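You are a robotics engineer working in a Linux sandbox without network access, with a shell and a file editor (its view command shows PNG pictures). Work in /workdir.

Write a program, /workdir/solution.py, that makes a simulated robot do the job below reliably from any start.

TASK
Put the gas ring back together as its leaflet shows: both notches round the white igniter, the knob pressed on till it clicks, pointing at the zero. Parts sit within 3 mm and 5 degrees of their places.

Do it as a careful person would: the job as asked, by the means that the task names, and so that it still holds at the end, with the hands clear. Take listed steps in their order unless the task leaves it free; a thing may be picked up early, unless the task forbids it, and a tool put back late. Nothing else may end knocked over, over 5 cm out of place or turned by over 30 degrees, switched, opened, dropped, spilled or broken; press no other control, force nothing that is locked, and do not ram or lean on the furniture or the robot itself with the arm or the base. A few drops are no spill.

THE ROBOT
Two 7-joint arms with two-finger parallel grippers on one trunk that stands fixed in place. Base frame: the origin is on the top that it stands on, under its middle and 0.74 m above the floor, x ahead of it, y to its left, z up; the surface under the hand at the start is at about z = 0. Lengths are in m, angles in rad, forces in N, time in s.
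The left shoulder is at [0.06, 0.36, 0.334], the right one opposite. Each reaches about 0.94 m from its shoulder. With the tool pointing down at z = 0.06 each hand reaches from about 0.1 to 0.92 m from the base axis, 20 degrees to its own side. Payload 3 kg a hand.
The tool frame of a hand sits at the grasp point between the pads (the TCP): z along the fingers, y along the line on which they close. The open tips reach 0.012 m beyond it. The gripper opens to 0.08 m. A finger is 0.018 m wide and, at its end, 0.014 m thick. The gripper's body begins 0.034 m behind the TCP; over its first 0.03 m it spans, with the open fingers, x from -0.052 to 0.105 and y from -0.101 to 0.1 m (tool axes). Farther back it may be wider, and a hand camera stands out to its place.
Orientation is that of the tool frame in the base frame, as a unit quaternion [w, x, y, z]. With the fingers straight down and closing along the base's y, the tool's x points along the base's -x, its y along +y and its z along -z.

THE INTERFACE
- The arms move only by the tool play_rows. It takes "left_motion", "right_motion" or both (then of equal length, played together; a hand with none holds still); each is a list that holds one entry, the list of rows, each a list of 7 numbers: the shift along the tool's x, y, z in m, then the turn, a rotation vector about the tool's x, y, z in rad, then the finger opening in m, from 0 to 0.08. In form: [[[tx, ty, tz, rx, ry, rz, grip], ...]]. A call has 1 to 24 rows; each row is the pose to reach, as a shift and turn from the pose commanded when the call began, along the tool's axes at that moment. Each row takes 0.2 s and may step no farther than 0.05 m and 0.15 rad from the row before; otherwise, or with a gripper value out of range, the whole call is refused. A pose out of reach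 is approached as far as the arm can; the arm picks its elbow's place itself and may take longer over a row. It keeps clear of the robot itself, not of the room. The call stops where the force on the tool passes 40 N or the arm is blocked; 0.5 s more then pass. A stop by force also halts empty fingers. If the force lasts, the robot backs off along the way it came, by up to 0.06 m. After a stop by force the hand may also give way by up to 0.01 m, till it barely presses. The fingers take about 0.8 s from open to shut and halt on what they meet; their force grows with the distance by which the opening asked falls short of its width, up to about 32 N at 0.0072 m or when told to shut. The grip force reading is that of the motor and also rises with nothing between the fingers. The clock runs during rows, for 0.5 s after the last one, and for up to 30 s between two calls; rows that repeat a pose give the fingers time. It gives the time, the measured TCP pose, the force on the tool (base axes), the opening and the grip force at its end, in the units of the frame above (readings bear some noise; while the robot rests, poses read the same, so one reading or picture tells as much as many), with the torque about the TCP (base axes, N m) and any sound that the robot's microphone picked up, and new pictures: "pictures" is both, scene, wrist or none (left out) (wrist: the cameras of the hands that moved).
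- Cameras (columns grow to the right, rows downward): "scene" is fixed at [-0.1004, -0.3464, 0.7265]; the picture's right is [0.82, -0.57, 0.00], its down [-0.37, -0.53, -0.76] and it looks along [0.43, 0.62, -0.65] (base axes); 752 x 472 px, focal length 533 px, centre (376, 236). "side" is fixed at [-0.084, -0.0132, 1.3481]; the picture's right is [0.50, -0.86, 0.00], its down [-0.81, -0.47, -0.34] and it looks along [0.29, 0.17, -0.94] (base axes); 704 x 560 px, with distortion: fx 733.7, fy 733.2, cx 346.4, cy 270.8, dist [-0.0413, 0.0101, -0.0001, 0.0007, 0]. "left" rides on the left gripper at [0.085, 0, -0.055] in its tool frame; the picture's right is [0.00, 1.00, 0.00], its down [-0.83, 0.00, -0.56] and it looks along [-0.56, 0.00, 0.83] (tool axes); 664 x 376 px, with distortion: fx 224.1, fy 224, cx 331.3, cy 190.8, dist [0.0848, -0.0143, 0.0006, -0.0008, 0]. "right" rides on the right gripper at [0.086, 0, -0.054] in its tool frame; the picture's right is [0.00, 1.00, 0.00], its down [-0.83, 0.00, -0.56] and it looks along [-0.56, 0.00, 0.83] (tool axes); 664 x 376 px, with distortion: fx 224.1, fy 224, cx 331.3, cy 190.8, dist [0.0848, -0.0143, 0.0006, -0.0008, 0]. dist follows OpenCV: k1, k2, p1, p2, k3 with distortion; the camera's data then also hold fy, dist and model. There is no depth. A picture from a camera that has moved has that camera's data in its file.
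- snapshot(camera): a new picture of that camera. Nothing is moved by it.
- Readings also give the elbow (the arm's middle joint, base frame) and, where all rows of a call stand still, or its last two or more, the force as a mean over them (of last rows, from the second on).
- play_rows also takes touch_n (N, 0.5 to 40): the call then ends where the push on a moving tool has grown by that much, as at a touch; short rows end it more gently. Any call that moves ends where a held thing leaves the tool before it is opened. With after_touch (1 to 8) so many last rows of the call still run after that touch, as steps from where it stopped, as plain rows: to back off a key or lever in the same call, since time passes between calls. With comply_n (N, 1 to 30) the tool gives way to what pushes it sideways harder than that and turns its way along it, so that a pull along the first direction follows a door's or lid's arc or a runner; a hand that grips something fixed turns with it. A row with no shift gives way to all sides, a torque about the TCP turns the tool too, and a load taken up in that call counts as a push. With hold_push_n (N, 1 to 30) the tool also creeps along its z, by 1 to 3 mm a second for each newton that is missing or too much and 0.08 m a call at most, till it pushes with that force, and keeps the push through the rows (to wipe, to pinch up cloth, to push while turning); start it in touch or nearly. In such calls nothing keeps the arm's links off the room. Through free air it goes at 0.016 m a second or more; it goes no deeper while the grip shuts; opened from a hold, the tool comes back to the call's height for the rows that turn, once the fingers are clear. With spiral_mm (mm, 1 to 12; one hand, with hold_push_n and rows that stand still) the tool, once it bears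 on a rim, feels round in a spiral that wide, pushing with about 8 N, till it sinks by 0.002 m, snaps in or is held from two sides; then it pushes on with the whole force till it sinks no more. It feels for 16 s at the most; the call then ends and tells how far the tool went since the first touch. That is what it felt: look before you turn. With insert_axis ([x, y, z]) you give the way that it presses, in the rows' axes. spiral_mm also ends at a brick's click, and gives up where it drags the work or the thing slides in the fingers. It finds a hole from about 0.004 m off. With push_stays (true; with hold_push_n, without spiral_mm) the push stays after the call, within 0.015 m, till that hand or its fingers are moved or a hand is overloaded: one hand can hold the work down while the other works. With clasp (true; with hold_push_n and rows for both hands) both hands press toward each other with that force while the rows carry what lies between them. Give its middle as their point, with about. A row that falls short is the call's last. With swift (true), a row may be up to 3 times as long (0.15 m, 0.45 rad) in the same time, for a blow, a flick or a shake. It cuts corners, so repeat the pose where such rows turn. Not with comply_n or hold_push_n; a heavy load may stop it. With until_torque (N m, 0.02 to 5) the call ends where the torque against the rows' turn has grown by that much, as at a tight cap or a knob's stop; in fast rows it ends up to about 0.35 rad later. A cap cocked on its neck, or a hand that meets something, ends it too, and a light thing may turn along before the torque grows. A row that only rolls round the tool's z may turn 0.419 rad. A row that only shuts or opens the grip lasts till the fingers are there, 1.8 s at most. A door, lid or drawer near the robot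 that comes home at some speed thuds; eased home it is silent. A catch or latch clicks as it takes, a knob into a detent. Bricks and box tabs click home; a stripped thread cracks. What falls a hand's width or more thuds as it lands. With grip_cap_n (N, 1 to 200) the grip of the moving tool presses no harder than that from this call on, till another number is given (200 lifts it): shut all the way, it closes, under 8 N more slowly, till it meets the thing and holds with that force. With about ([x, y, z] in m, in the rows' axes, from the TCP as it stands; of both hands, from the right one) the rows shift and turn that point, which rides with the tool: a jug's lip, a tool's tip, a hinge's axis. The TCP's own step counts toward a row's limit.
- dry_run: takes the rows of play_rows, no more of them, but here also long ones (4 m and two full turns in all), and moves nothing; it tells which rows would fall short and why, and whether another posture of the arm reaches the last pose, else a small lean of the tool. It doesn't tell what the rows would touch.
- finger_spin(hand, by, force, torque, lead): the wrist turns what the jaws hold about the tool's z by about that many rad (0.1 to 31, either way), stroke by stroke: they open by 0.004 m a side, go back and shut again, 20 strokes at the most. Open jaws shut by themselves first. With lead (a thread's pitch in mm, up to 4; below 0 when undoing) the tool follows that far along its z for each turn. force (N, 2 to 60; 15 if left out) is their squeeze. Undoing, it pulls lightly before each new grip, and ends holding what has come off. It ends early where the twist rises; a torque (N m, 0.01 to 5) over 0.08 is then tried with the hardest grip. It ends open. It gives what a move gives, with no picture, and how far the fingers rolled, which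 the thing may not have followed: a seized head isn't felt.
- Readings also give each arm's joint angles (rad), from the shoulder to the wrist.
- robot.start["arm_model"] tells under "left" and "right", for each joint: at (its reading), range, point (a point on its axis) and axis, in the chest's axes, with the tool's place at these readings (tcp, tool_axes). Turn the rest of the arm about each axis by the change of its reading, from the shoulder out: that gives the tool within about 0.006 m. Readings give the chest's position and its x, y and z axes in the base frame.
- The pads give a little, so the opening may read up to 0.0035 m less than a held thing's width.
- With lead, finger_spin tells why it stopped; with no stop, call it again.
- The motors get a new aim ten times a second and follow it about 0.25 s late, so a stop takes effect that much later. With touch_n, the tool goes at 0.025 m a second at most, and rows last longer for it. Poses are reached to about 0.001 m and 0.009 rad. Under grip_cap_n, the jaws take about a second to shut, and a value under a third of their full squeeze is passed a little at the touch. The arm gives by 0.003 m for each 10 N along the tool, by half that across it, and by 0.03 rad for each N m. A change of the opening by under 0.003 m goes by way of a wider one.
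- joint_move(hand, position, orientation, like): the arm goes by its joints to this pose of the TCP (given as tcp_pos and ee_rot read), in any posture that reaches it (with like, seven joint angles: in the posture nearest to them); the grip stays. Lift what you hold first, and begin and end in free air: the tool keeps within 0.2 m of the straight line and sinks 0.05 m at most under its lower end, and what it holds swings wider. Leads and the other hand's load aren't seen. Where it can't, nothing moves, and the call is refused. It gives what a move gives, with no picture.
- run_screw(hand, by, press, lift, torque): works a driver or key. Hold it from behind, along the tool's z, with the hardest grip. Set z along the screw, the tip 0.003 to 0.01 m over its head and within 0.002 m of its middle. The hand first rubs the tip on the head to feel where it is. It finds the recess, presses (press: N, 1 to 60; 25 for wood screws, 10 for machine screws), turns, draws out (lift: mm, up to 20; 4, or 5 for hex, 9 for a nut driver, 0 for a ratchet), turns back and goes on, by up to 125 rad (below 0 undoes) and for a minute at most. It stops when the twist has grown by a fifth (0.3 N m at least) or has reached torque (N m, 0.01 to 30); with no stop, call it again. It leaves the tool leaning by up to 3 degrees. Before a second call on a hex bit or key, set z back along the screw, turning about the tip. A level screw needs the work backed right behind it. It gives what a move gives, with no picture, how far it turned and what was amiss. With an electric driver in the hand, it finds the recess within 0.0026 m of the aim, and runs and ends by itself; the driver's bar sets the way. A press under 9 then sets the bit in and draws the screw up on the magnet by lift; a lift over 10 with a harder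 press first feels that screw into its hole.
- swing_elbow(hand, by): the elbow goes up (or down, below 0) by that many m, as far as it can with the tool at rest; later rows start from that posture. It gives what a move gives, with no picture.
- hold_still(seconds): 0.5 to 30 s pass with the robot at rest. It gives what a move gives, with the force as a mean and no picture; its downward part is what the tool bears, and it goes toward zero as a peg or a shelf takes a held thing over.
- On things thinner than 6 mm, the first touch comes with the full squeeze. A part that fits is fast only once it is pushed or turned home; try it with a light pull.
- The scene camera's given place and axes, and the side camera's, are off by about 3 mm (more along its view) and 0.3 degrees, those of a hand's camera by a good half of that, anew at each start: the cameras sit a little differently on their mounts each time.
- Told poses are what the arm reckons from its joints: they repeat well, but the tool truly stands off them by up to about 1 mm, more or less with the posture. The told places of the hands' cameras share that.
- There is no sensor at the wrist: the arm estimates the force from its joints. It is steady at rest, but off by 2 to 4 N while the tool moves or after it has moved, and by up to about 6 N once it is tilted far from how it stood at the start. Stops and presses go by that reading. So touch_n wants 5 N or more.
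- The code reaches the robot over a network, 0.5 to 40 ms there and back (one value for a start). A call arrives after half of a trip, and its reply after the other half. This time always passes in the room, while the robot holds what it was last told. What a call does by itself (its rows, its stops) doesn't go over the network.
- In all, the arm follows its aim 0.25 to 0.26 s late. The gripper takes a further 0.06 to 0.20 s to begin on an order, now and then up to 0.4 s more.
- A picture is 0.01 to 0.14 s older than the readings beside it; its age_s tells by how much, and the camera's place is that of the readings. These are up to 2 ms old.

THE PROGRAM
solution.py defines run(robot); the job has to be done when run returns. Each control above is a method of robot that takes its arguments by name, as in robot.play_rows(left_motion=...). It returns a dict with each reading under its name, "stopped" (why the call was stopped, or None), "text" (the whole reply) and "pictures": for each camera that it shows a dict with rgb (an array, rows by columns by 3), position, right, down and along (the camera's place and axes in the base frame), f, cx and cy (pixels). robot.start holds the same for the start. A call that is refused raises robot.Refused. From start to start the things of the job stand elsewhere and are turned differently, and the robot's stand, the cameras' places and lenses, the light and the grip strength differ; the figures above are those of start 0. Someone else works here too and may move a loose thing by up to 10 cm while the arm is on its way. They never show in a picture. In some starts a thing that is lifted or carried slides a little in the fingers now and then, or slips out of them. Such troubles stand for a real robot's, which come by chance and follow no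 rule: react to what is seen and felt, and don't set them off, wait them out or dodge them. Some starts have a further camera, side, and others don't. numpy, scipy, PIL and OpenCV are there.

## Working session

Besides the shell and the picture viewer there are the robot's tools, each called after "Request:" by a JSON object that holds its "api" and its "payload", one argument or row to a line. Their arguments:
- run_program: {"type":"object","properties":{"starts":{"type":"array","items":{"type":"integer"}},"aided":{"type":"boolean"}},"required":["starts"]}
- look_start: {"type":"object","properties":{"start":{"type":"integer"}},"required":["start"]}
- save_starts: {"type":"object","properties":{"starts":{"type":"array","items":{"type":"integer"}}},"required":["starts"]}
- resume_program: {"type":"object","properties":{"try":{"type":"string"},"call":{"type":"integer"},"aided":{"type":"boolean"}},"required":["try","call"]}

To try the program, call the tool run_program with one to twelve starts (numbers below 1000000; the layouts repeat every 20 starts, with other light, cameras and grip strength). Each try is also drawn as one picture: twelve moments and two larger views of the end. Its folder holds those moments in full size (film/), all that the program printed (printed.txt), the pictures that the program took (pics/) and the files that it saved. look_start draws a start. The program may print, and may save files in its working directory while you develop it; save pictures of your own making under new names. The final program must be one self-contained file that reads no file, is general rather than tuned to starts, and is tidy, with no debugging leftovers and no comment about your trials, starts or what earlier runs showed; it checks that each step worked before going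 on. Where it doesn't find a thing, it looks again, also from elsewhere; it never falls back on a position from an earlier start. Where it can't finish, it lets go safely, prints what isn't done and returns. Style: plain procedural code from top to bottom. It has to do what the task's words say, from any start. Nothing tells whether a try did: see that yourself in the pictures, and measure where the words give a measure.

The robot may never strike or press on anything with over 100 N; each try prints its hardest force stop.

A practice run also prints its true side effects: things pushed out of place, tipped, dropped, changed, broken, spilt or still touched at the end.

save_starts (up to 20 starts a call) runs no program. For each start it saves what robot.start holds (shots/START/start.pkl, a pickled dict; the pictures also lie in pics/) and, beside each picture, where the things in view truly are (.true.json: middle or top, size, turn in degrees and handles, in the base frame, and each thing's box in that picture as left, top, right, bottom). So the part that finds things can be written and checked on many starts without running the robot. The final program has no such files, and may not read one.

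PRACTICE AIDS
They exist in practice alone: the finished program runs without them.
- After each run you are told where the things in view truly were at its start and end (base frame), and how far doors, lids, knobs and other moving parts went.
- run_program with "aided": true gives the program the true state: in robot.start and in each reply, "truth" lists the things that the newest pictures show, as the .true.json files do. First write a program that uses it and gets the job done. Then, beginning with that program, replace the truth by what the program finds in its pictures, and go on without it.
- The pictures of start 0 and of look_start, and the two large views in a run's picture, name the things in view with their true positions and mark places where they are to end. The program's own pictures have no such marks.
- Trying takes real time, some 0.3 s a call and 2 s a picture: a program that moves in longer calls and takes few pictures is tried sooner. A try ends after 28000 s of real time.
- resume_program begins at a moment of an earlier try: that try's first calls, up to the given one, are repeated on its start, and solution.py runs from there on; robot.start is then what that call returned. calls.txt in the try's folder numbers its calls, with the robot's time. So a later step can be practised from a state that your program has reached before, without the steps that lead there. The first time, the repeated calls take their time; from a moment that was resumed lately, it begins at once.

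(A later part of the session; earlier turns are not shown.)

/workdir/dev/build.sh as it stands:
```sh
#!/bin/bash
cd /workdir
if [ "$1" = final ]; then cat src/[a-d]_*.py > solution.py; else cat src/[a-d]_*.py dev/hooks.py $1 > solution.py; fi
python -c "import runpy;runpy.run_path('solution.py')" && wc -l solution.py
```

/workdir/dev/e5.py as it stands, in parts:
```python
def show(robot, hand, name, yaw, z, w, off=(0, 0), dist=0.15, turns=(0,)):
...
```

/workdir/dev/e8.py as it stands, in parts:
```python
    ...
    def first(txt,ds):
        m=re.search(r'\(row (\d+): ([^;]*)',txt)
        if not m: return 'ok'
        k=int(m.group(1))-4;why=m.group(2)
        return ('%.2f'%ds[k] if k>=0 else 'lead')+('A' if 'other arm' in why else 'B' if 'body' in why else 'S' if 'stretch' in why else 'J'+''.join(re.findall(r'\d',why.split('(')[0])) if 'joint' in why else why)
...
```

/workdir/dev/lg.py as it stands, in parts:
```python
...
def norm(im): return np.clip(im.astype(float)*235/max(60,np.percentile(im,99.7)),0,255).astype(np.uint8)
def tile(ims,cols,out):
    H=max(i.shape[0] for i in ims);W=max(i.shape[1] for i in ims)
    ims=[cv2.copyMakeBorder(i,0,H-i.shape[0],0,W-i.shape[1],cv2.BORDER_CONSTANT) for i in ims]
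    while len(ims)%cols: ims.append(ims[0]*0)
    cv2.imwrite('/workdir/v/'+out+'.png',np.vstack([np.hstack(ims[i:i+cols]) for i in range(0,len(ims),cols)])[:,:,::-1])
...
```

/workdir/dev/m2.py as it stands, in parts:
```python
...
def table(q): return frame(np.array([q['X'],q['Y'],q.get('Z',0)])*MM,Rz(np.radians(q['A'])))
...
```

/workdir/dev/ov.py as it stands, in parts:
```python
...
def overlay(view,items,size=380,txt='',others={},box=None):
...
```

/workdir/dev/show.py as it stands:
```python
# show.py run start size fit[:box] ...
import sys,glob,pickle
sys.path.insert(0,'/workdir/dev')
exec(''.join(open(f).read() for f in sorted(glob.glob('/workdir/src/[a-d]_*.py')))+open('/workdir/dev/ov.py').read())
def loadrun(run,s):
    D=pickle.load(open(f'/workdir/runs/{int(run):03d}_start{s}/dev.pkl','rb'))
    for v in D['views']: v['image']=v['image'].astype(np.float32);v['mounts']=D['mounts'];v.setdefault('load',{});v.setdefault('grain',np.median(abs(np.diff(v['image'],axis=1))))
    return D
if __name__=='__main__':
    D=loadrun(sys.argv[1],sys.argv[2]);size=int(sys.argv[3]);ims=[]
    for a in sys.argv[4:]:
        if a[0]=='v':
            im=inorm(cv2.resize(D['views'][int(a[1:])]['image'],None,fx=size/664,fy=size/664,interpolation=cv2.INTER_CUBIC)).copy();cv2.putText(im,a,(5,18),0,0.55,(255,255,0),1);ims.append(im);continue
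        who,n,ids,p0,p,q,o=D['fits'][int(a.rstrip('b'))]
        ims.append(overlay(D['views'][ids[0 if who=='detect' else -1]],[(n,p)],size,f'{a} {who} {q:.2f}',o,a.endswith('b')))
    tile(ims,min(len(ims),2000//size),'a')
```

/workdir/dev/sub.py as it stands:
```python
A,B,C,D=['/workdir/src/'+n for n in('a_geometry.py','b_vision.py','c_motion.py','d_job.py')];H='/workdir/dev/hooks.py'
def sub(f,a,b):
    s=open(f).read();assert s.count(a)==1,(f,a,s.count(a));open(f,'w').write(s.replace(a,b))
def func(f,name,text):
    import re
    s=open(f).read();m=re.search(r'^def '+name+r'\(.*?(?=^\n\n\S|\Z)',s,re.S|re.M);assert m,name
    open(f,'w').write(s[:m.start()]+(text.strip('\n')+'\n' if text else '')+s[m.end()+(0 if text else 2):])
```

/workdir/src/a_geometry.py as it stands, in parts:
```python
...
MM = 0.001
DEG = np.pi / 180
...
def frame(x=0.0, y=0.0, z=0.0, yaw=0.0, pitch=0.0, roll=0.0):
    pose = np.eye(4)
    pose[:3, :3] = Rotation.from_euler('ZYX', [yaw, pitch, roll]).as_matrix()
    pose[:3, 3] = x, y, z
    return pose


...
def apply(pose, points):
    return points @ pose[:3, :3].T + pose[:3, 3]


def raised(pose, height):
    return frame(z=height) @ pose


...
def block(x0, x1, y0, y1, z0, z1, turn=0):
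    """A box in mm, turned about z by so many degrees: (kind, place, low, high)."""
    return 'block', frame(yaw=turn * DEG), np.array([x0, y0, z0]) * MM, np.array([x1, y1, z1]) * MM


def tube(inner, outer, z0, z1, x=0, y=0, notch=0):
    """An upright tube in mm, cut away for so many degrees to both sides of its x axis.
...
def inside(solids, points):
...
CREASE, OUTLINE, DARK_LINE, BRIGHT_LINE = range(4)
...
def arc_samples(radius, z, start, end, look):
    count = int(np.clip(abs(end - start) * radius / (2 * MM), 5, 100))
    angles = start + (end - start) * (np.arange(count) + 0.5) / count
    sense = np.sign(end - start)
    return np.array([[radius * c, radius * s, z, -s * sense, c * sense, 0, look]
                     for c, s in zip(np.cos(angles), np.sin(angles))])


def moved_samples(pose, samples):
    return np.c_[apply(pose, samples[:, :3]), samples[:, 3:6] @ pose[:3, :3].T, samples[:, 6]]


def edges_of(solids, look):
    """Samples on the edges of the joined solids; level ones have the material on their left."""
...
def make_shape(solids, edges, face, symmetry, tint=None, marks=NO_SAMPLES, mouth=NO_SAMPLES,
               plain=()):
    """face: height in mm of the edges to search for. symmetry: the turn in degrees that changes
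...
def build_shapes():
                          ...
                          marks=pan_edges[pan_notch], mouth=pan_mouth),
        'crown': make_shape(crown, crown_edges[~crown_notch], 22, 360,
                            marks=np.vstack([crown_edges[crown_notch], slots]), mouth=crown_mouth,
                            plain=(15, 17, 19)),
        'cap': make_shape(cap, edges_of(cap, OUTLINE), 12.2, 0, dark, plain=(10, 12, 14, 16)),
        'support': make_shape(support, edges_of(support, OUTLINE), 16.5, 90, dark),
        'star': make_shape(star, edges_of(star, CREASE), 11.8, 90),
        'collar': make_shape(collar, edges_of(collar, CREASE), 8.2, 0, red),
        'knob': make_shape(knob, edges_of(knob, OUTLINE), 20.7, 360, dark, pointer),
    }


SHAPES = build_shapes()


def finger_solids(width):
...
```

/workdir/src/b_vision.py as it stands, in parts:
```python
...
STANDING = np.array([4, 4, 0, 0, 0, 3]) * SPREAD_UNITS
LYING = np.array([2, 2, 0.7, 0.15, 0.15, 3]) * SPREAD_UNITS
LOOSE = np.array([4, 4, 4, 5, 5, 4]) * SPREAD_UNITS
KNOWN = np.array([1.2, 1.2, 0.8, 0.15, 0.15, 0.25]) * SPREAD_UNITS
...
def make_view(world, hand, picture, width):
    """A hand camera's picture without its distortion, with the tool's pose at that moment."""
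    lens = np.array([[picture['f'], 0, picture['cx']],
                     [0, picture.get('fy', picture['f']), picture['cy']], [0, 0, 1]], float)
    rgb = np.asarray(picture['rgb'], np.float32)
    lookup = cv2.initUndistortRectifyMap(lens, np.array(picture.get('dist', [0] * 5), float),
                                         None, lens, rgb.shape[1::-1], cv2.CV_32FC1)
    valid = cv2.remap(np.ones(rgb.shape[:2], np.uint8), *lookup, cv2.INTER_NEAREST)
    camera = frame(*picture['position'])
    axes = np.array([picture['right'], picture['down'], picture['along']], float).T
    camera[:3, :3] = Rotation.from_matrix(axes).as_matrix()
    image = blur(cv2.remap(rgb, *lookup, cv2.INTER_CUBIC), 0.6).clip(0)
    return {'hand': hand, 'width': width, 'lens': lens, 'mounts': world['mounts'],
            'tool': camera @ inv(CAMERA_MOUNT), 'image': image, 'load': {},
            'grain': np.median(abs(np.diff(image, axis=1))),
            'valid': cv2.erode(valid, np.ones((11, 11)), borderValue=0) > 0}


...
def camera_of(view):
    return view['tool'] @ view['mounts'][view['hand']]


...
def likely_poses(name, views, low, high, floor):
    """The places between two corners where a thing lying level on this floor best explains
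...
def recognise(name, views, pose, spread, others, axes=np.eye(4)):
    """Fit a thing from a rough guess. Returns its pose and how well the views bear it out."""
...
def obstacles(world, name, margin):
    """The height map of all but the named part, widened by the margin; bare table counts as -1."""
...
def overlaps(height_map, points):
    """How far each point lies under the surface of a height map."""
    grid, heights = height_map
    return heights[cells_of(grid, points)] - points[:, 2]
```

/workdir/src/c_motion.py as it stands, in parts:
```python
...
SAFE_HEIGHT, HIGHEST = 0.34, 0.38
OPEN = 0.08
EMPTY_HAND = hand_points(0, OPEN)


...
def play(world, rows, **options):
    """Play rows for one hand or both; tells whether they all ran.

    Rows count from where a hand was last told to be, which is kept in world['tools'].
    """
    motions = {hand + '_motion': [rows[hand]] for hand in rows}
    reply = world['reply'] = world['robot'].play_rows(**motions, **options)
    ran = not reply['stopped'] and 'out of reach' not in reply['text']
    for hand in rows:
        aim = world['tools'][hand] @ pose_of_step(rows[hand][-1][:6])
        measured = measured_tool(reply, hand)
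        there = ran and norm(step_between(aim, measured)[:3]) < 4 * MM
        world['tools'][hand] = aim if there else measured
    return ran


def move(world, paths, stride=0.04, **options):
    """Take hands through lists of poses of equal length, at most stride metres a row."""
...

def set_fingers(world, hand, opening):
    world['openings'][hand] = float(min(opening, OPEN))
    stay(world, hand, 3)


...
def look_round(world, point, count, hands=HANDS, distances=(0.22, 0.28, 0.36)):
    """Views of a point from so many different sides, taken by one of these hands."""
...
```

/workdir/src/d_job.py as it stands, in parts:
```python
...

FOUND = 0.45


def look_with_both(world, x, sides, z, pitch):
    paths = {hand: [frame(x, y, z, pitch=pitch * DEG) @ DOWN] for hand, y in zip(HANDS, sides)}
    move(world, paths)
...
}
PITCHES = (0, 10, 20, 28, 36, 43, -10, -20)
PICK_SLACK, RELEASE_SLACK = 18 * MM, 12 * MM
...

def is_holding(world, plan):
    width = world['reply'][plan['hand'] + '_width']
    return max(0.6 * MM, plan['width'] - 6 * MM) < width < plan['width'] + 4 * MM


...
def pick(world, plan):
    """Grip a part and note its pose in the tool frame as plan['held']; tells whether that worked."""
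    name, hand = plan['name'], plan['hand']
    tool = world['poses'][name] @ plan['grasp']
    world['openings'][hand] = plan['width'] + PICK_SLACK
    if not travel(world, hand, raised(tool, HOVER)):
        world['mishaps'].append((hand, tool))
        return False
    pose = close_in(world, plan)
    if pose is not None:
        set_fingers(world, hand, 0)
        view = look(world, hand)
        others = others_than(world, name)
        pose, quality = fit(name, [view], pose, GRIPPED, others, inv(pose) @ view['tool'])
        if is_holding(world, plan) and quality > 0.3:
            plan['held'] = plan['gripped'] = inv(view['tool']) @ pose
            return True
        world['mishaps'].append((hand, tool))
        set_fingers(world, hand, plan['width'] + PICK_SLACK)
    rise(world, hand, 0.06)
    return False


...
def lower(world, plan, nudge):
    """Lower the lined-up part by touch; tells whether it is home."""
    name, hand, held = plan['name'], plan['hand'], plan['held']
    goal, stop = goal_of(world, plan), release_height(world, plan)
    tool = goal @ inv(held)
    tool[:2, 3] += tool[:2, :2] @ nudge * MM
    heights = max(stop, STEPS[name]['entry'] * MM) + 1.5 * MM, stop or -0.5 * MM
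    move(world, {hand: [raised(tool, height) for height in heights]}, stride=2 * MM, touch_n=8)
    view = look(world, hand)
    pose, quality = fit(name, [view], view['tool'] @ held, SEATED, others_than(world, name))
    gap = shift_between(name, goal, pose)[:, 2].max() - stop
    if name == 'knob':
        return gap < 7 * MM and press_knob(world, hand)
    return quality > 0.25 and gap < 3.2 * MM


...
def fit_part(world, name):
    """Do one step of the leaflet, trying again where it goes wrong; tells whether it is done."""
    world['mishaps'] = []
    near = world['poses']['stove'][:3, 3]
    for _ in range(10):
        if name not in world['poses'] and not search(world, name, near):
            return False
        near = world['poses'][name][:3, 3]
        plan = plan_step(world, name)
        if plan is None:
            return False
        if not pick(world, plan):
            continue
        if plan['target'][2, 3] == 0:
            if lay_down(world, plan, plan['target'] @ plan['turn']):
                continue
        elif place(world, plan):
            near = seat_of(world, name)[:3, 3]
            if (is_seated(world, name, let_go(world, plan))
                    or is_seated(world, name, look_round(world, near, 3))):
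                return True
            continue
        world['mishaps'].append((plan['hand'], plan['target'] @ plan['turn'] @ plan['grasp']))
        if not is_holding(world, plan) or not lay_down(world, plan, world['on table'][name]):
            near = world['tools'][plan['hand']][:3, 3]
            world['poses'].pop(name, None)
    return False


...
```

```bash
cd /workdir && cp -r src src_bak16 && cat > /tmp/e1.py <<'EOF'
exec(open('/workdir/dev/sub.py').read())
sub(C,"""        world['tools'][hand] = aim if there else measured
    return ran""","""        world['tools'][hand] = aim if there else measured
        if 'left the tool' in reply['text']:
            world['holding'], world['last seen'] = False, measured[:3, 3]
    return ran""")
func(C,'set_fingers','''
def set_fingers(world, hand, opening, squeeze=FULL_SQUEEZE):
    world['openings'][hand] = float(min(opening, OPEN))
    play(world, {hand: [[0.0] * 6 + [world['openings'][hand]]] * 3}, grip_cap_n=squeeze)
''')
func(C,'stay','')
sub(C,"OPEN = 0.08\n","OPEN = 0.08\nGENTLE_SQUEEZE, FULL_SQUEEZE = 7, 200\n")
func(D,'is_holding','''
def is_holding(world, plan):
    return world['holding'] and abs(world['reply'][plan['hand'] + '_width'] - plan['width']) < 5 * MM
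''')
sub(D,"""        set_fingers(world, hand, 0)
""","""        world['holding'] = True
        set_fingers(world, hand, 0, FULL_SQUEEZE if name in LOPSIDED else GENTLE_SQUEEZE)
""")
sub(D,"PITCHES = (0,","LOPSIDED = ('pan', 'support', 'star')\nPITCHES = (0,")
sub(D,"""    move(world, {hand: [raised(tool, height) for height in heights]}, stride=2 * MM, touch_n=8)
""","""    move(world, {hand: [raised(tool, height) for height in heights]}, stride=2 * MM, touch_n=8,
         grip_cap_n=FULL_SQUEEZE)
""")
sub(D,"""            near = world['tools'][plan['hand']][:3, 3]
""","""            near = world.get('last seen', near)
""")
EOF
python /tmp/e1.py && dev/build.sh
```

```text
1525 solution.py
```

Request:
{"api": "run_program", "payload": {
  "starts": [15],
  "aided": true
}}

```text
start 15: the program ran to its end; ended at 451 s after 320 calls; force stops 1, the hardest at 40 N; side effects: none; picture: runs/017_start15/film.png
truly, at the start (base frame, m): drip pan middle [0.297, -0.311, 0.007], turned -77.0 degrees; burner crown middle [0.414, 0.084, 0.011], turned -7.0 degrees; burner cap middle [0.472, 0.181, 0.007], turned 117.0 degrees; pan support middle [0.264, 0.12, 0.025], turned 83.0 degrees; coffee pot star middle [0.453, -0.266, 0.006], turned 6.0 degrees; knob collar middle [0.445, -0.417, 0.004], turned 86.0 degrees; gas knob middle [0.544, -0.408, 0.011], turned 178.0 degrees; gas ring leaflet middle [0.624, -0.116, 0.133], turned -90.0 degrees; tall peg middle [0.37, -0.493, 0.062], turned 90.0 degrees; tall peg middle [0.414, -0.537, 0.062], turned 90.0 degrees; short peg middle [0.414, -0.493, 0.041], turned 90.0 degrees; tall peg middle [0.282, -0.493, 0.062], turned 90.0 degrees; short peg middle [0.326, -0.493, 0.041], turned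 90.0 degrees; short peg middle [0.37, -0.537, 0.041], turned 90.0 degrees; tall peg middle [0.282, -0.537, 0.062], turned 90.0 degrees; short peg middle [0.326, -0.537, 0.041], turned 90.0 degrees
truly, at the end (base frame, m): drip pan middle [0.362, -0.091, 0.065], turned -90.0 degrees; burner crown middle [0.362, -0.09, 0.075], turned -90.0 degrees; burner cap middle [0.361, -0.09, 0.086], turned 164.0 degrees; pan support middle [0.362, -0.09, 0.083], turned 90.0 degrees; coffee pot star middle [0.363, -0.09, 0.106], turned -180.0 degrees; knob collar middle [0.242, -0.091, 0.062], turned 88.0 degrees; gas knob middle [0.243, -0.09, 0.078], turned -90.0 degrees; tall peg middle [0.37, -0.493, 0.062], turned 90.0 degrees; tall peg middle [0.414, -0.537, 0.062], turned 90.0 degrees; short peg middle [0.414, -0.493, 0.041], turned 90.0 degrees; short peg middle [0.37, -0.537, 0.041], turned 90.0 degrees; short peg middle [0.326, -0.493, 0.041], turned 90.0 degrees; tall peg middle [0.282, -0.493, 0.062], turned 90.0 degrees; roof knob middle [0.426, 0.415, 0.009], turned 90.0 degrees; short peg middle [0.326, -0.537, 0.041], turned 90.0 degrees; tall peg middle [0.282, -0.537, 0.062], turned 90.0 degrees
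The gas ring is back together.
```

```bash
cd /workdir && python dev/sum.py 17 15; grep -E "CALL|PICK|SEARCH|CARRY" runs/017_start15/log.txt | cut -c1-260
```

```text
===== 017_start15
pan  sto.81 sup.92 pan.64 sta.74 cap.95 cro.86 col.92 kno.92 | L c52 p0 yaw-105 $0.7 n5 e(0.3 0.0 0.1 y-90 t0) go(0.5 0.3 -0.2|-0.4 -0.2 0.1) q0.83 
crown  | L c83 p0 yaw-150 $5.6 n5 e(0.0 -0.1 0.4 y-90 t0) go(0.2 0.2 0.3|0.1 0.3 0.5) q0.85 
cap  | L c113 p0 yaw-105 $5.5 <125 left the tool> CARRYFAIL (470.9 180.3 55.9| 0.0 cap.90 SEARCH cap True T([0.457, 0.093] y103.0 t0 z0.0) | R c140 p0 yaw90 $5.6 n5 e(0.7 0.1 -0.2 y163 t0) go(0.3 -0.3 -0.1|-0.0 -0.2 0.0) q0.88 
support  | R c172 p0 yaw90 $0.6 n5 e(-0.0 0.1 -0.2 y90 t0) go(-0.5 0.5 -0.7|0.2 -0.1 -0.1) q0.75 
star  | R c201 p10 yaw45 $3.5 <212 left the tool> CARRYFAIL (453.2 -266.3 55.8 0.0 sta.71 SEARCH star True T([0.453, -0.267] y4.0 t0 z0.0) | R c225 p10 yaw135 $3.5 <247 touch> n5 e(-0.4 -0.5 -0.1 y180 t0) go(-0.8 0.5 -0.1|0.4 -0.3 -0.0) q0.73 
collar  | R c255 p0 yaw15 $2.1 <278 ight [0.6, 1.0, 1.0] 0.0407 stopped in row 8 (right hand): the force on the tool passed its limit at 40 N (the readings are from after the stop); the commanded pose is now the meas> n5 e(-0.7 0.0 0.3 y86 t0) go(0.3 -1.0 -0.0|0.0 0.1 0.2) q0.74 
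knob  | R c286 p10 yaw15 $2.0 <309 touch> <311 pop,touch> <312 snap,touch> n5 e(0.3 0.5 -0.3 y-89 t0) go(-0.2 -0.1 0.1|0.0 0.0 -0.0) q0.71 
 451 END cpu 37
  110 PICK pan [-0.59 -0.09 0.40|-0.12 0.11 2.93] 0.0023 44.3
  143 PICK crown [-0.68 0.07 -0.24|0.09 -0.01 -0.28] 0.0578 8.6
  178 PICK cap [0.19 0.14 0.27|0.13 0.13 -0.16] 0.0571 8.7
  180 CALL 125 play_rows left [-1.2, -1.2, -0.3] 0.04 stopped in row 13 (left hand): the held thing left the tool; the commanded pose is now the measured one
  186 CARRYFAIL (470.9 180.3 55.9| 0.0
  201 SEARCH cap True T([0.457, 0.093] y103.0 t0 z0.0)
  234 PICK cap [0.09 0.07 0.48|0.03 0.07 0.20] 0.0571 8.3
  265 PICK support [-0.32 0.07 -0.16|-0.13 -0.14 0.01] 0.0058 43.9
  299 PICK star [0.83 -0.12 0.47|-0.05 0.15 0.34] 0.0455 43.3
  299 CALL 212 play_rows right [0.3, 0.7, -1.5] 0.0 stopped in row 5 (right hand): the held thing left the tool; the commanded pose is now the measured one
  301 CARRYFAIL (453.2 -266.3 55.8 0.0
  318 SEARCH star True T([0.453, -0.267] y4.0 t0 z0.0)
  329 PICK star [-0.09 -0.11 -0.11|0.08 -0.06 0.37] 0.0455 44.0
  346 CALL 247 play_rows right [-0.1, 0.3, 1.6] 0.0455 stopped in row 8 (right hand): the force on the tool changed by as much as was asked; the commanded pose now lies on the row's line, as far along as the tool got
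  370 PICK collar [-0.18 0.04 -0.27|0.15 -0.36 0.03] 0.0416 8.7
  386 CALL 278 play_rows right [0.6, 1.0, 1.0] 0.0407 stopped in row 8 (right hand): the force on the tool passed its limit at 40 N (the readings are from after the stop); the commanded pose is now the measured one
  413 PICK knob [-0.49 0.07 0.09|-0.18 0.16 -1.23] 0.0354 9.4
  430 CALL 309 play_rows right [-0.1, 0.2, 3.0] 0.0347 stopped in row 11 (right hand): the force on the tool changed by as much as was asked; the commanded pose now lies on the row's line, as far along as the tool got
  433 CALL 311 play_rows right [-0.2, 0.5, 0.3] 0.0347 heard: pop | stopped in row 1 (right hand): the force on the tool changed by as much as was asked; the commanded pose now lies on the row's line, as far along as the tool got
  434 CALL 312 play_rows right [-2.5, -2.0, 6.7] 0.0347 heard: snap | stopped in row 3 (right hand): the force on the tool changed by as much as was asked; the commanded pose now lies on the row's line, as far along as the tool got
```

```bash
cd /workdir && sed -n '/PICK collar/,/DONE collar/p' runs/017_start15/log.txt | cut -c1-220 | tail -22; sed -n '/CALL 309/,/DONE knob/p' runs/017_start15/log.txt | cut -c1-200; grep -nE "^ *(27[6-9]|280|309|31[0-3])\b" runs/017_start15/calls.txt | cut -c1-400
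```

```text
  383   f167 sight_load collar v99/1 q0.76 [-0.28 -0.13 0.25|-0.12 0.25 0.00] T([0.242, -0.09] y86.0 t0 z0.086)
  383   f168 sight_stove stove v99/2 q0.80 [-0.02 0.06 0.08|0.02 -0.04 -0.02]  
  383  watch collar c271 (-0.8 0.4 27.8|0.0 0.2 -0.1)  ERR -0.4 0.2 0.2 y86 t0
  384   f169 sight_load collar v100/1 q0.75 [-0.00 -0.01 0.01|-0.02 0.01 0.00]  
  384   f170 sight_load collar v100/1 q0.75 [-0.16 -0.06 0.13|-0.08 0.15 0.01] T([0.243, -0.09] y86.0 t0 z0.075)
  384   f171 sight_stove stove v100/3 q0.80 [-0.02 0.09 0.14|0.01 -0.05 -0.03]  
  384  watch collar c273 (0.1 -0.2 16.6|0.0 0.1 -0.0)  ERR 0.2 0.1 -0.0 y86 t0
  385   f172 sight_load collar v101/1 q0.74 [-0.01 0.01 0.00|0.00 0.03 -0.00]  
  385   f173 sight_load collar v101/1 q0.75 [-0.18 -0.05 0.13|-0.03 0.20 0.00] T([0.243, -0.091] y86.0 t0 z0.07)
  385   f174 sight_stove stove v101/4 q0.79 [-0.09 0.15 0.11|0.02 -0.02 -0.03]  
  385  watch collar c275 (0.3 -0.1 11.7|0.0 -0.2 0.2)  ERR -0.9 0.3 0.1 y86 t0
  386   f175 sight_load collar v102/1 q0.73 [0.00 -0.03 0.01|-0.04 0.00 0.00]  
  386   f176 sight_load collar v102/1 q0.73 [-0.33 -0.14 0.26|-0.20 0.24 0.02] T([0.243, -0.091] y86.0 t0 z0.069)
  386   f177 sight_stove stove v102/4 q0.78 [-0.14 0.23 0.08|0.04 -0.06 -0.01]  
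  386  watch collar c277 (0.0 -0.3 10.9|-0.0 0.2 -0.2)  ERR -0.7 0.0 0.3 y86 t0
  386 CALL 278 play_rows right [0.6, 1.0, 1.0] 0.0407 stopped in row 8 (right hand): the force on the tool passed its limit at 40 N (the readings are from after the stop); the commanded pose is now the measured one
  389   f178 lower collar v103/1 q0.76 [0.02 -0.05 -0.17|-0.15 0.33 -0.00]  
  389 LOWER collar True T([0.243, -0.09] y86.0 t0 z0.058)
  393   f179 sight_stove stove v105/2 q0.79 [-0.13 0.42 0.14|0.03 0.02 0.02]  
  393   f180 is_seated collar v105/2 q0.74 [0.27 -1.03 -0.02|0.24 0.07 0.01]  
  393 LETGO collar True (0.3 -1.0 -0.0|0.0 0.1 0.2)
  393 DONE collar True
  430 CALL 309 play_rows right [-0.1, 0.2, 3.0] 0.0347 stopped in row 11 (right hand): the force on the tool changed by as much as was asked; the commanded pose now lies on the row's line, as far alon
  433   f203 lower knob v115/1 q0.44 [0.29 0.09 -0.03|-0.03 0.04 -0.08]  
  433 CALL 311 play_rows right [-0.2, 0.5, 0.3] 0.0347 heard: pop | stopped in row 1 (right hand): the force on the tool changed by as much as was asked; the commanded pose now lies on the row's line,
  434 CALL 312 play_rows right [-2.5, -2.0, 6.7] 0.0347 heard: snap | stopped in row 3 (right hand): the force on the tool changed by as much as was asked; the commanded pose now lies on the row's lin
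  435 LOWER knob True T([0.243, -0.09] y-90.0 t1 z0.067)
  439   f204 sight_stove stove v117/2 q0.82 [0.08 -0.07 0.21|0.00 0.01 0.07]  
  439   f205 is_seated knob v117/2 q0.71 [-0.22 -0.07 0.07|-0.03 0.04 0.01] T([0.243, -0.09] y-90.0 t0 z0.067)
  439 LETGO knob True (-0.2 -0.1 0.1|0.0 0.0 -0.0)
  439 DONE knob True
276:276 386.4 s play_rows
277:277 386.4 s snapshot
278:278 388.7 s play_rows
279:279 388.7 s snapshot
280:280 390.1 s play_rows
309:309 432.9 s play_rows
310:310 432.9 s snapshot
311:311 433.6 s play_rows
312:312 434.8 s play_rows
313:313 436.1 s play_rows
```

```bash
cd /workdir && grep -c "passed its limit" runs/01[0-7]*/log.txt | grep -v ":0"; cat > /tmp/e2.py <<'EOF'
exec(open('/workdir/dev/sub.py').read())
sub(A,"""    return {
        'stove':""","""    upturned_crown = [tube(11.4, 28.6, 0, 11.6), tube(11.4, 14.1, 11.6, 22)]
    upturned_cap = [tube(0, 19, 0, 1.7), tube(0, 28.85, 1.7, 6.1), tube(0, 9.1, 6.1, 13.9)]
    upturned_knob = [tube(0, 16.6, 0.3, 1.6), tube(0, 17.75, 1.6, 22)]
    bore = arc_samples(4 * MM, 22 * MM, 0, 2 * np.pi, CREASE).repeat(2, 0)
    on_edge = frame(-11 * MM, 0, 17.75 * MM, pitch=90 * DEG)
    wheel = [(kind, on_edge, low, high) for kind, _, low, high in knob]
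    waist = edges_of([block(-10.6, 11, -17.75, 17.75, 0, 17.75)], OUTLINE)
    faces = np.vstack([edges_of(knob, OUTLINE), moved_samples(frame(z=-21.6 * MM), bore)])
    wheel_edges = np.vstack([moved_samples(on_edge, faces), waist[waist[:, 2] > 17.7 * MM]])

    return {
        'stove':""")
sub(A,"""20.7, 360, dark, pointer),
""","""20.7, 360, dark, pointer),
        'upturned crown': make_shape(upturned_crown, edges_of(upturned_crown, CREASE), 11.6, 0),
        'upturned cap': make_shape(upturned_cap, edges_of(upturned_cap, OUTLINE), 6.1, 0, dark),
        'upturned knob': make_shape(upturned_knob, np.vstack([edges_of(upturned_knob, OUTLINE), bore]),
                                    22, 0, dark),
        'knob on edge': make_shape(wheel, wheel_edges, 17.75, 360, dark),
""")
EOF
python /tmp/e2.py && cat > /tmp/v1.py <<'EOF'
import sys;sys.argv=['x']
exec(open('/workdir/dev/show.py').read().split("if __name__")[0])
for run,s in ((16,9),(16,15),(16,8),(11,2)):
    D=loadrun(run,s);print(run,s,len(D['views']))
    last=None
    for v in D['views']:
        t=v.get('truth')
        if t and (t[0]['tilt']>3 or (run==11 and v['id']>125)):
            k=(t[0]['name'],tuple(t[0]['centre']),t[0]['tilt'],t[0]['yaw'])
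            if k!=last: print('\n ',k,end=' ')
            last=k;print(v['id'],'%.2f'%norm(camera_of(v)[:3,3]-t[0]['centre']),end='; ')
    print()
EOF
python /tmp/v1.py | cut -c1-420 | head -50
```

```text
runs/017_start15/log.txt:1
16 9 169

  ('burner cap', (0.45, 0.152, 0.007), 180, 72.0) 71 0.37; 72 0.36; 73 0.31; 74 0.34; 75 0.33; 76 0.30; 77 0.43; 78 0.31; 79 0.48; 80 0.39; 81 0.15; 82 0.12; 83 0.11; 
  ('burner cap', (0.449, 0.152, 0.007), 180, 73.0) 84 0.11; 85 0.15; 86 0.13; 87 0.11; 
  ('burner cap', (0.448, 0.152, 0.007), 180, 73.0) 88 0.11; 89 0.15; 90 0.31; 91 0.31; 92 0.31; 93 0.34; 94 0.33; 95 0.30; 96 0.44; 97 0.39; 98 0.37; 99 0.33; 100 0.37; 101 0.43; 102 0.31; 103 0.48; 104 0.32; 105 0.38; 106 0.44; 107 0.47; 108 0.15; 109 0.31; 110 0.31; 111 0.31; 112 0.34; 113 0.33; 114 0.30; 115 0.44; 116 0.39; 117 0.37; 118 0.33; 119 0.37; 120 0.15; 121 0.13; 122 0.11; 
  ('burner cap', (0.449, 0.153, 0.007), 180, 73.0) 123 0.11; 
  ('burner cap', (0.45, 0.152, 0.007), 180, 73.0) 127 0.11; 
  ('burner cap', (0.357, -0.036, 0.135), 180, 16.0) 128 0.11; 
  ('burner cap', (0.356, -0.035, 0.114), 177, 15.0) 129 0.11; 
  ('burner cap', (0.356, -0.036, 0.104), 177, 15.0) 130 0.11; 
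  ('burner cap', (0.356, -0.036, 0.099), 177, 15.0) 131 0.11; 
  ('burner cap', (0.356, -0.036, 0.097), 177, 15.0) 132 0.11; 
  ('burner cap', (0.356, -0.035, 0.093), 180, 15.0) 133 0.11; 134 0.13; 135 0.17; 136 0.21; 137 0.21; 138 0.21; 139 0.24; 140 0.25; 141 0.24; 142 0.25; 143 0.31; 144 0.20; 145 0.23; 146 0.19; 147 0.29; 148 0.43; 149 0.45; 150 0.28; 151 0.42; 152 0.44; 153 0.28; 154 0.28; 155 0.41; 156 0.32; 157 0.41; 158 0.37; 159 0.54; 160 0.38; 161 0.64; 162 0.53; 163 0.37; 164 0.63; 165 0.63; 166 0.54; 167 0.47; 168 0.46; 
16 15 210

  ('gas knob', (0.295, -0.265, 0.011), 180, -27.0) 108 0.39; 109 0.31; 110 0.50; 111 0.15; 112 0.13; 113 0.10; 114 0.15; 115 0.15; 116 0.12; 117 0.30; 118 0.30; 119 0.31; 120 0.16; 121 0.16; 122 0.13; 123 0.10; 124 0.11; 
  ('gas knob', (0.243, -0.09, 0.132), 180, 163.0) 125 0.10; 
  ('gas knob', (0.244, -0.09, 0.11), 180, 175.0) 126 0.10; 
  ('gas knob', (0.242, -0.09, 0.101), 180, -169.0) 127 0.10; 
  ('gas knob', (0.24, -0.092, 0.097), 179, 67.0) 128 0.10; 
  ('gas knob', (0.243, -0.09, 0.091), 177, 83.0) 129 0.10; 
  ('gas knob', (0.243, -0.091, 0.092), 176, 88.0) 130 0.10; 
  ('gas knob', (0.242, -0.093, 0.093), 176, 92.0) 131 0.10; 
  ('gas knob', (0.242, -0.093, 0.093), 175, 93.0) 132 0.10; 
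  ('gas knob', (0.242, -0.095, 0.093), 175, 96.0) 133 0.11; 
  ('gas knob', (0.245, -0.089, 0.098), 176, 115.0) 134 0.11; 
  ('gas knob', (0.243, -0.089, 0.093), 175, 108.0) 135 0.10; 
  ('gas knob', (0.243, -0.089, 0.091), 175, 111.0) 136 0.11; 
  ('gas knob', (0.243, -0.09, 0.099), 175, 111.0) 137 0.10; 
  ('gas knob', (0.243, -0.09, 0.093), 175, 125.0) 138 0.11; 
  ('gas knob', (0.243, -0.089, 0.094), 175, 119.0) 139 0.10; 
  ('gas knob', (0.242, -0.09, 0.093), 175, 110.0) 140 0.10; 
  ('gas knob', (0.243, -0.089, 0.094), 175, 96.0) 141 0.11; 
  ('gas knob', (0.243, -0.091, 0.092), 175, 88.0) 142 0.10; 
  ('gas knob', (0.243, -0.089, 0.099), 175, 85.0) 143 0.10; 
  ('gas knob', (0.242, -0.089, 0.093), 175, 87.0) 144 0.11; 
  ('gas knob', (0.243, -0.09, 0.093), 175, 102.0) 145 0.10; 
  ('gas knob', (0.242, -0.088, 0.091), 175, 104.0) 146 0.11; 
  ('gas knob', (0.242, -0.09, 0.098), 174, 105.0) 147 0.10; 
  ('gas knob', (0.242, -0.09, 0.094), 175, 95.0) 148 0.10; 
  ('gas knob', (0.242, -0.089, 0.092), 175, 94.0) 149 0.11; 
  ('gas knob', (0.243, -0.09, 0.098), 174, 94.0) 150 0.10; 
  ('gas knob', (0.243, -0.089, 0.094), 176, 96.0) 151 0.10; 
  ('gas knob', (0.243, -0.09, 0.093), 175, 85.0) 152 0.10; 
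  ('gas knob', (0.244, -0.09, 0.091), 175, 85.0) 153 0.11; 
  ('gas knob', (0.293, -0.265, 0.05), 176, 75.0) 154 0.10; 
  ('gas knob', (0.302, -0.268, 0.011), 180, 158.0) 162 0.10; 
  ('gas knob', (0.243, -0.09, 0.128), 177, -121.0) 163 0.11; 
  ('gas knob', (0.243, -0.09, 0.11), 177, -163.0) 164 0.11; 
  ('gas knob', (0.243, -0.089, 0.1), 179, 41.0) 165 0.10; 
```

```bash
cd /workdir && cat > /tmp/e3.py <<'EOF'
exec(open('/workdir/dev/sub.py').read())
sub(B,"LOOSE = np.array([4, 4, 4, 5, 5, 4])","LOOSE = np.array([4, 4, 4, 7, 7, 4])")
func(B,'detect','''
def detect(name, views, low, high, others):
    """The best pose for a thing that stands between two corners of the table, with its quality."""
    found = [recognise(name, views, pose, STANDING, others)
             for pose in likely_poses(name, views, low, high, 0)
             if all(norm(pose[:2, 3] - place[:2, 3]) > 0.02 for place in others.values())]
    return max(found, key=lambda pair: pair[1], default=(None, 0.0))
''')
sub(D,"FOUND = 0.45\n","""FOUND = 0.45
TOPPLED = {'crown': ['upturned crown'], 'cap': ['upturned cap'],
           'knob': ['upturned knob', 'knob on edge']}
FLOORS = (0, 0.006, 0.02, 0.04, 0.06, 0.075, 0.09, 0.108)
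""")
func(D,'search','''
def is_sunk(shape, pose, others):
    """Whether a thing at this pose would stick in the table or in another thing."""
    points = apply(raised(pose, 3 * MM), SHAPES[shape]['edges'][:, :3])
    sunk = points[:, 2] < 0
    for other, place in others.items():
        sunk |= inside(SHAPES[other]['solids'], apply(inv(place), points))
    return sunk.mean() > 0.06


def sightings(world, name, views, spot, reach):
    """How a part may lie within reach of a spot: level, toppled, or on or against something.

    Returns (quality, shape, pose), the best first.
    """
    others, height_map = world['poses'], obstacles(world, None, 5 * MM)
    found = []
    for shape, floor in itertools.product([name] + TOPPLED.get(name, []), FLOORS):
        points = SHAPES[shape]['edges'][:, :3]
        guesses = likely_poses(shape, views, spot - reach, spot + reach, floor)[:3 if floor else 6]
        if shape == 'knob on edge':
            guesses += [guess @ frame(yaw=np.pi) for guess in guesses]
        for pose in guesses:
            if floor and overlaps(height_map, apply(pose, points)).max() < -0.012:
                continue
            pose, quality = recognise(shape, views, pose, LOOSE if floor else STANDING, others)
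            if quality > 0.2:
                pose, quality = recognise(shape, views, pose, LOOSE if floor else STANDING, others)
            borne = not floor or overlaps(height_map, apply(pose, points)).max() > -5 * MM
            if borne and not is_sunk(shape, pose, others):
                found.append((quality - 0.04 * (floor > 0) - 0.04 * (shape != name), shape, pose))
    return sorted(found, key=lambda sighting: -sighting[0])


def search(world, name):
    """Look for a part round where it was last seen, and then all along the table. Notes its pose
    and returns the name of its shape as it lies, or None.
    """
    near, middle = world['last seen'][:2], world['poses']['stove'][1, 3]
    radius = SHAPES[name]['radius']
    spots = [np.array([x, middle + y]) for y in (-0.25, 0.25, 0, -0.45, 0.45) for x in (0.22, 0.45)]
    checked = []
    for spot in [near] + sorted(spots, key=lambda spot: norm(spot - near)):
        views = look_round(world, (*spot, 0.02), 3, distances=(0.3, 0.38))
        for quality, _, guess in sightings(world, name, views, spot, 0.28) if views else []:
            point = guess[:3, 3]
            if quality < 0.25 or any(norm(point - other) < 0.04 for other in checked):
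                continue
            checked.append(point)
            close = look_round(world, point, 3)
            for quality, shape, pose in sightings(world, name, close + views[len(close):],
                                                  point[:2], radius + 0.05):
                if quality > FOUND:
                    world['poses'][shape] = pose
                    return shape
    return None
''')
EOF
python /tmp/e3.py && cat > dev/s1.py <<'EOF'
# s1.py run start name views... : sightings offline
import sys,time;args=sys.argv[1:]
exec(open('/workdir/dev/show.py').read().split("if __name__")[0])
def sight(run,s,name,ids,reach=0.28,n=5):
    D=loadrun(run,s);V=[D['views'][i] for i in ids]
    others=[f[6] for f in D['fits'] if f[1].endswith(name) and f[0]!='detect' and max(f[2])<=max(ids)+6][-1]
    w={'poses':{k:p for k,p in others.items() if not k.endswith(name)},'room':D['room']}
    t=[v['truth'][0] for v in V if v.get('truth')][0]
    t0=time.time();r=sightings(w,name,V,np.array(t['centre'][:2])+0.01,reach or SHAPES[name]['radius']+.05)
    print('==',run,s,name,ids,t['centre'],'y',t['yaw'],'t',t['tilt'],'%.1fs'%(time.time()-t0))
    seen=set()
    for q,sh,p in r:
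        k=(sh,norm(p[:2,3]-t['centre'][:2])<.02,p[2,3]==0)
        if k in seen or len(seen)>=n: continue
        seen.add(k);c=apply(p,np.array([0,0,SHAPES[sh]['top']/2]))
        print('  %.2f'%q,sh,np.round((c-t['centre'])/MM,1),'tilt %.0f yaw %.0f'%(np.arccos(p[2,2].clip(-1,1))/DEG,np.arctan2(p[1,0],p[0,0])/DEG))
    return D,V,w,r
if args: sight(args[0],args[1],args[2],[int(a) for a in args[4:]],float(args[3]))
else:
    for a in [(16,9,'cap',[72,73,74]),(16,9,'cap',[90,91,92]),(16,9,'cap',[136,137,138],0),(16,15,'knob',[108,109,110]),(16,15,'knob',[117,118,119],0)]: sight(*a)
EOF
python dev/s1.py; python /tmp/v1.py | cut -c1-300 | sed -n '/^16 8/,$p' | head -12
```

```text
== 16 9 cap [72, 73, 74] [0.45, 0.152, 0.007] y 72.0 t 180 1.8s
  0.86 upturned cap [ 0.3  1.4 -0.1] tilt 0 yaw -0
  0.54 upturned cap [-1.041e+02  2.157e+02 -1.000e-01] tilt 0 yaw 0
  0.31 cap [-1.   5.1 -0.1] tilt 0 yaw 0
  0.07 cap [-102.9  215.6   -0. ] tilt 0 yaw 0
== 16 9 cap [90, 91, 92] [0.448, 0.152, 0.007] y 73.0 t 180 3.2s
  0.86 upturned cap [ 0.3  1.2 -0.1] tilt 0 yaw 0
  0.54 upturned cap [-1.019e+02  2.156e+02 -1.000e-01] tilt 0 yaw 0
  0.31 cap [-0.4  5.5 -0.1] tilt 0 yaw 0
  0.30 cap [-1.011e+02  2.120e+02 -1.000e-01] tilt 0 yaw -0
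  0.27 upturned cap [ -31.4 -227.7   74.3] tilt 4 yaw 0
== 16 9 cap [136, 137, 138] [0.356, -0.035, 0.093] y 15.0 t 180 3.7s
  0.76 upturned cap [-0.1  0.6  0.3] tilt 1 yaw -0
  0.66 cap [-0.1  0.7 -5.9] tilt 0 yaw 0
  -0.16 cap [32.8 -3.4  5.1] tilt 5 yaw 0
== 16 15 knob [108, 109, 110] [0.295, -0.265, 0.011] y -27.0 t 180 9.5s
  0.79 upturned knob [-0.5 -1.4 -0. ] tilt 0 yaw 0
  0.74 knob [-1.2 -0.3 -0. ] tilt 0 yaw -150
  0.70 knob on edge [-108.  -218.1    6.7] tilt 0 yaw 85
  0.57 knob on edge [ 4.9 -5.7  6.7] tilt 0 yaw -40
  0.42 knob [129.3 159.   90.3] tilt 16 yaw -28
== 16 15 knob [117, 118, 119] [0.295, -0.265, 0.011] y -27.0 t 180 5.1s
  0.84 upturned knob [-0.8 -1.  -0. ] tilt 0 yaw -0
  0.61 knob [-1.1 -1.2 -0. ] tilt 0 yaw -102
  0.43 knob on edge [1.8 4.3 6.7] tilt 0 yaw 60
  0.28 knob [ 8.7 19.4 -0. ] tilt 0 yaw 51
  0.24 knob on edge [ 6.3 19.4  6.7] tilt 0 yaw 41
16 8 59

  ('drip pan', (0.28, 0.13, 0.014), 6, -82.0) 31 0.31; 32 0.29; 33 0.32; 34 0.30; 35 0.28; 36 0.34; 37 0.33; 38 0.41; 39 0.27; 40 0.28; 41 0.39; 42 0.36; 43 0.39; 44 0.16; 45 0.16; 46 0.16; 47 0.13; 
  ('drip pan', (0.281, 0.13, 0.013), 6, -82.0) 48 0.12; 
  ('drip pan', (0.28, 0.13, 0.014), 6, -82.0) 49 0.15; 50 0.15; 51 0.13; 52 0.11; 
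  ('drip pan', (0.278, 0.137, 0.014), 6, -75.0) 53 0.12; 
  ('drip pan', (0.28, 0.139, 0.014), 7, -75.0) 54 0.16; 55 0.15; 56 0.16; 57 0.13; 58 0.12; 
11 2 143

  ('drip pan', (0.359, -0.043, 0.124), 26, -88.0) 24 0.13; 
  ('drip pan', (0.122, -0.213, 0.043), 22, 87.0) 25 0.13; 
  ('drip pan', (0.362, -0.042, 0.127), 6, -92.0) 32 0.13; 
```

```bash
cd /workdir && python /tmp/v1.py | cut -c1-200 | tail -3; cat > /tmp/v2.py <<'EOF'
import sys;sys.argv=['x']
exec(open('/workdir/dev/s1.py').read().split("if args:")[0])
sight(16,8,'pan',[31,32,33]);sight(16,8,'pan',[34,35,36],0)
ims=[]
D,V,w,r=sight(16,15,'knob',[108,109,110],n=0)
q,sh,p=[x for x in r if x[1]=='knob on edge'][0]
ims+=[overlay(v,[(sh,p)],330,sh,{},False) for v in V]
D,V,w,r=sight(16,9,'cap',[72,73,74],n=0)
q,sh,p=[x for x in r if x[2][1,3]>.3][0]
ims+=[overlay(v,[(sh,p)],330,sh,{},False) for v in V]
tile(ims,3,'a')
EOF
python /tmp/v2.py; grep -n "knob" runs/011_start2/log.txt | tail -12 | cut -c1-170
```

```text
  ('drip pan', (0.362, -0.042, 0.082), 9, -91.0) 37 0.13; 
  ('drip pan', (0.362, -0.04, 0.097), 6, -91.0) 38 0.13; 
  ('gas knob', (0.381, -0.166, 0.018), 85, 6.0) 115 0.36; 116 0.27; 117 0.40; 118 0.37; 119 0.39; 120 0.28; 121 0.27; 122 0.34; 123 0.30; 124 0.47; 125 0.33; 126 0.55; 127 0.28; 128 0.38; 129 0.28; 13
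== 16 8 pan [31, 32, 33] [0.28, 0.13, 0.014] y -82.0 t 6 7.3s
  0.72 pan [ 2.   1.  -1.7] tilt 7 yaw -81
  0.54 pan [ 0.7  1.1 -7.5] tilt 0 yaw -79
  0.31 pan [  -3.3 -199.    -0.8] tilt 2 yaw -133
== 16 8 pan [34, 35, 36] [0.28, 0.13, 0.014] y -82.0 t 6 4.2s
  0.73 pan [ 2.2  1.  -1.4] tilt 6 yaw -82
  0.55 pan [ 1.3  1.4 -7.5] tilt 0 yaw -80
== 16 15 knob [108, 109, 110] [0.295, -0.265, 0.011] y -27.0 t 180 10.7s
== 16 9 cap [72, 73, 74] [0.45, 0.152, 0.007] y 72.0 t 180 1.9s
311:  545   f202 detect knob q0.44 (380.1 -160.0 0.0|30.2 0.0 0.0)
312:  563   f203 detect knob q0.35 (554.5 -133.8 0.0|-96.9 0.0 0.0)
313:  583   f204 detect knob q0.37 (455.7 -685.3 0.0|79.8 0.0 0.0)
314:  606   f205 detect knob q0.49 (232.9 -425.1 0.0|174.5 0.0 0.0)
315:  620   f206 detect knob q0.54 (464.8 -44.0 0.0|0.0 0.0 0.0)
316:  647   f207 detect knob q0.43 (392.5 -608.7 0.0|-80.0 0.0 0.0)
317:  669   f208 detect knob q0.52 (457.8 -53.0 0.0|141.0 0.0 0.0)
318:  694   f209 detect knob q0.47 (253.4 450.1 0.0|88.1 0.0 0.0)
319:  719   f210 detect knob q0.35 (258.4 448.9 0.0|84.8 0.0 0.0)
320:  737   f211 detect knob q0.54 (438.7 571.0 0.0|-83.0 0.0 0.0)
321:  737 SEARCH knob False T([0.381, -0.166] y6.0 t85 z-0.009)
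322:  737 DONE knob False
```

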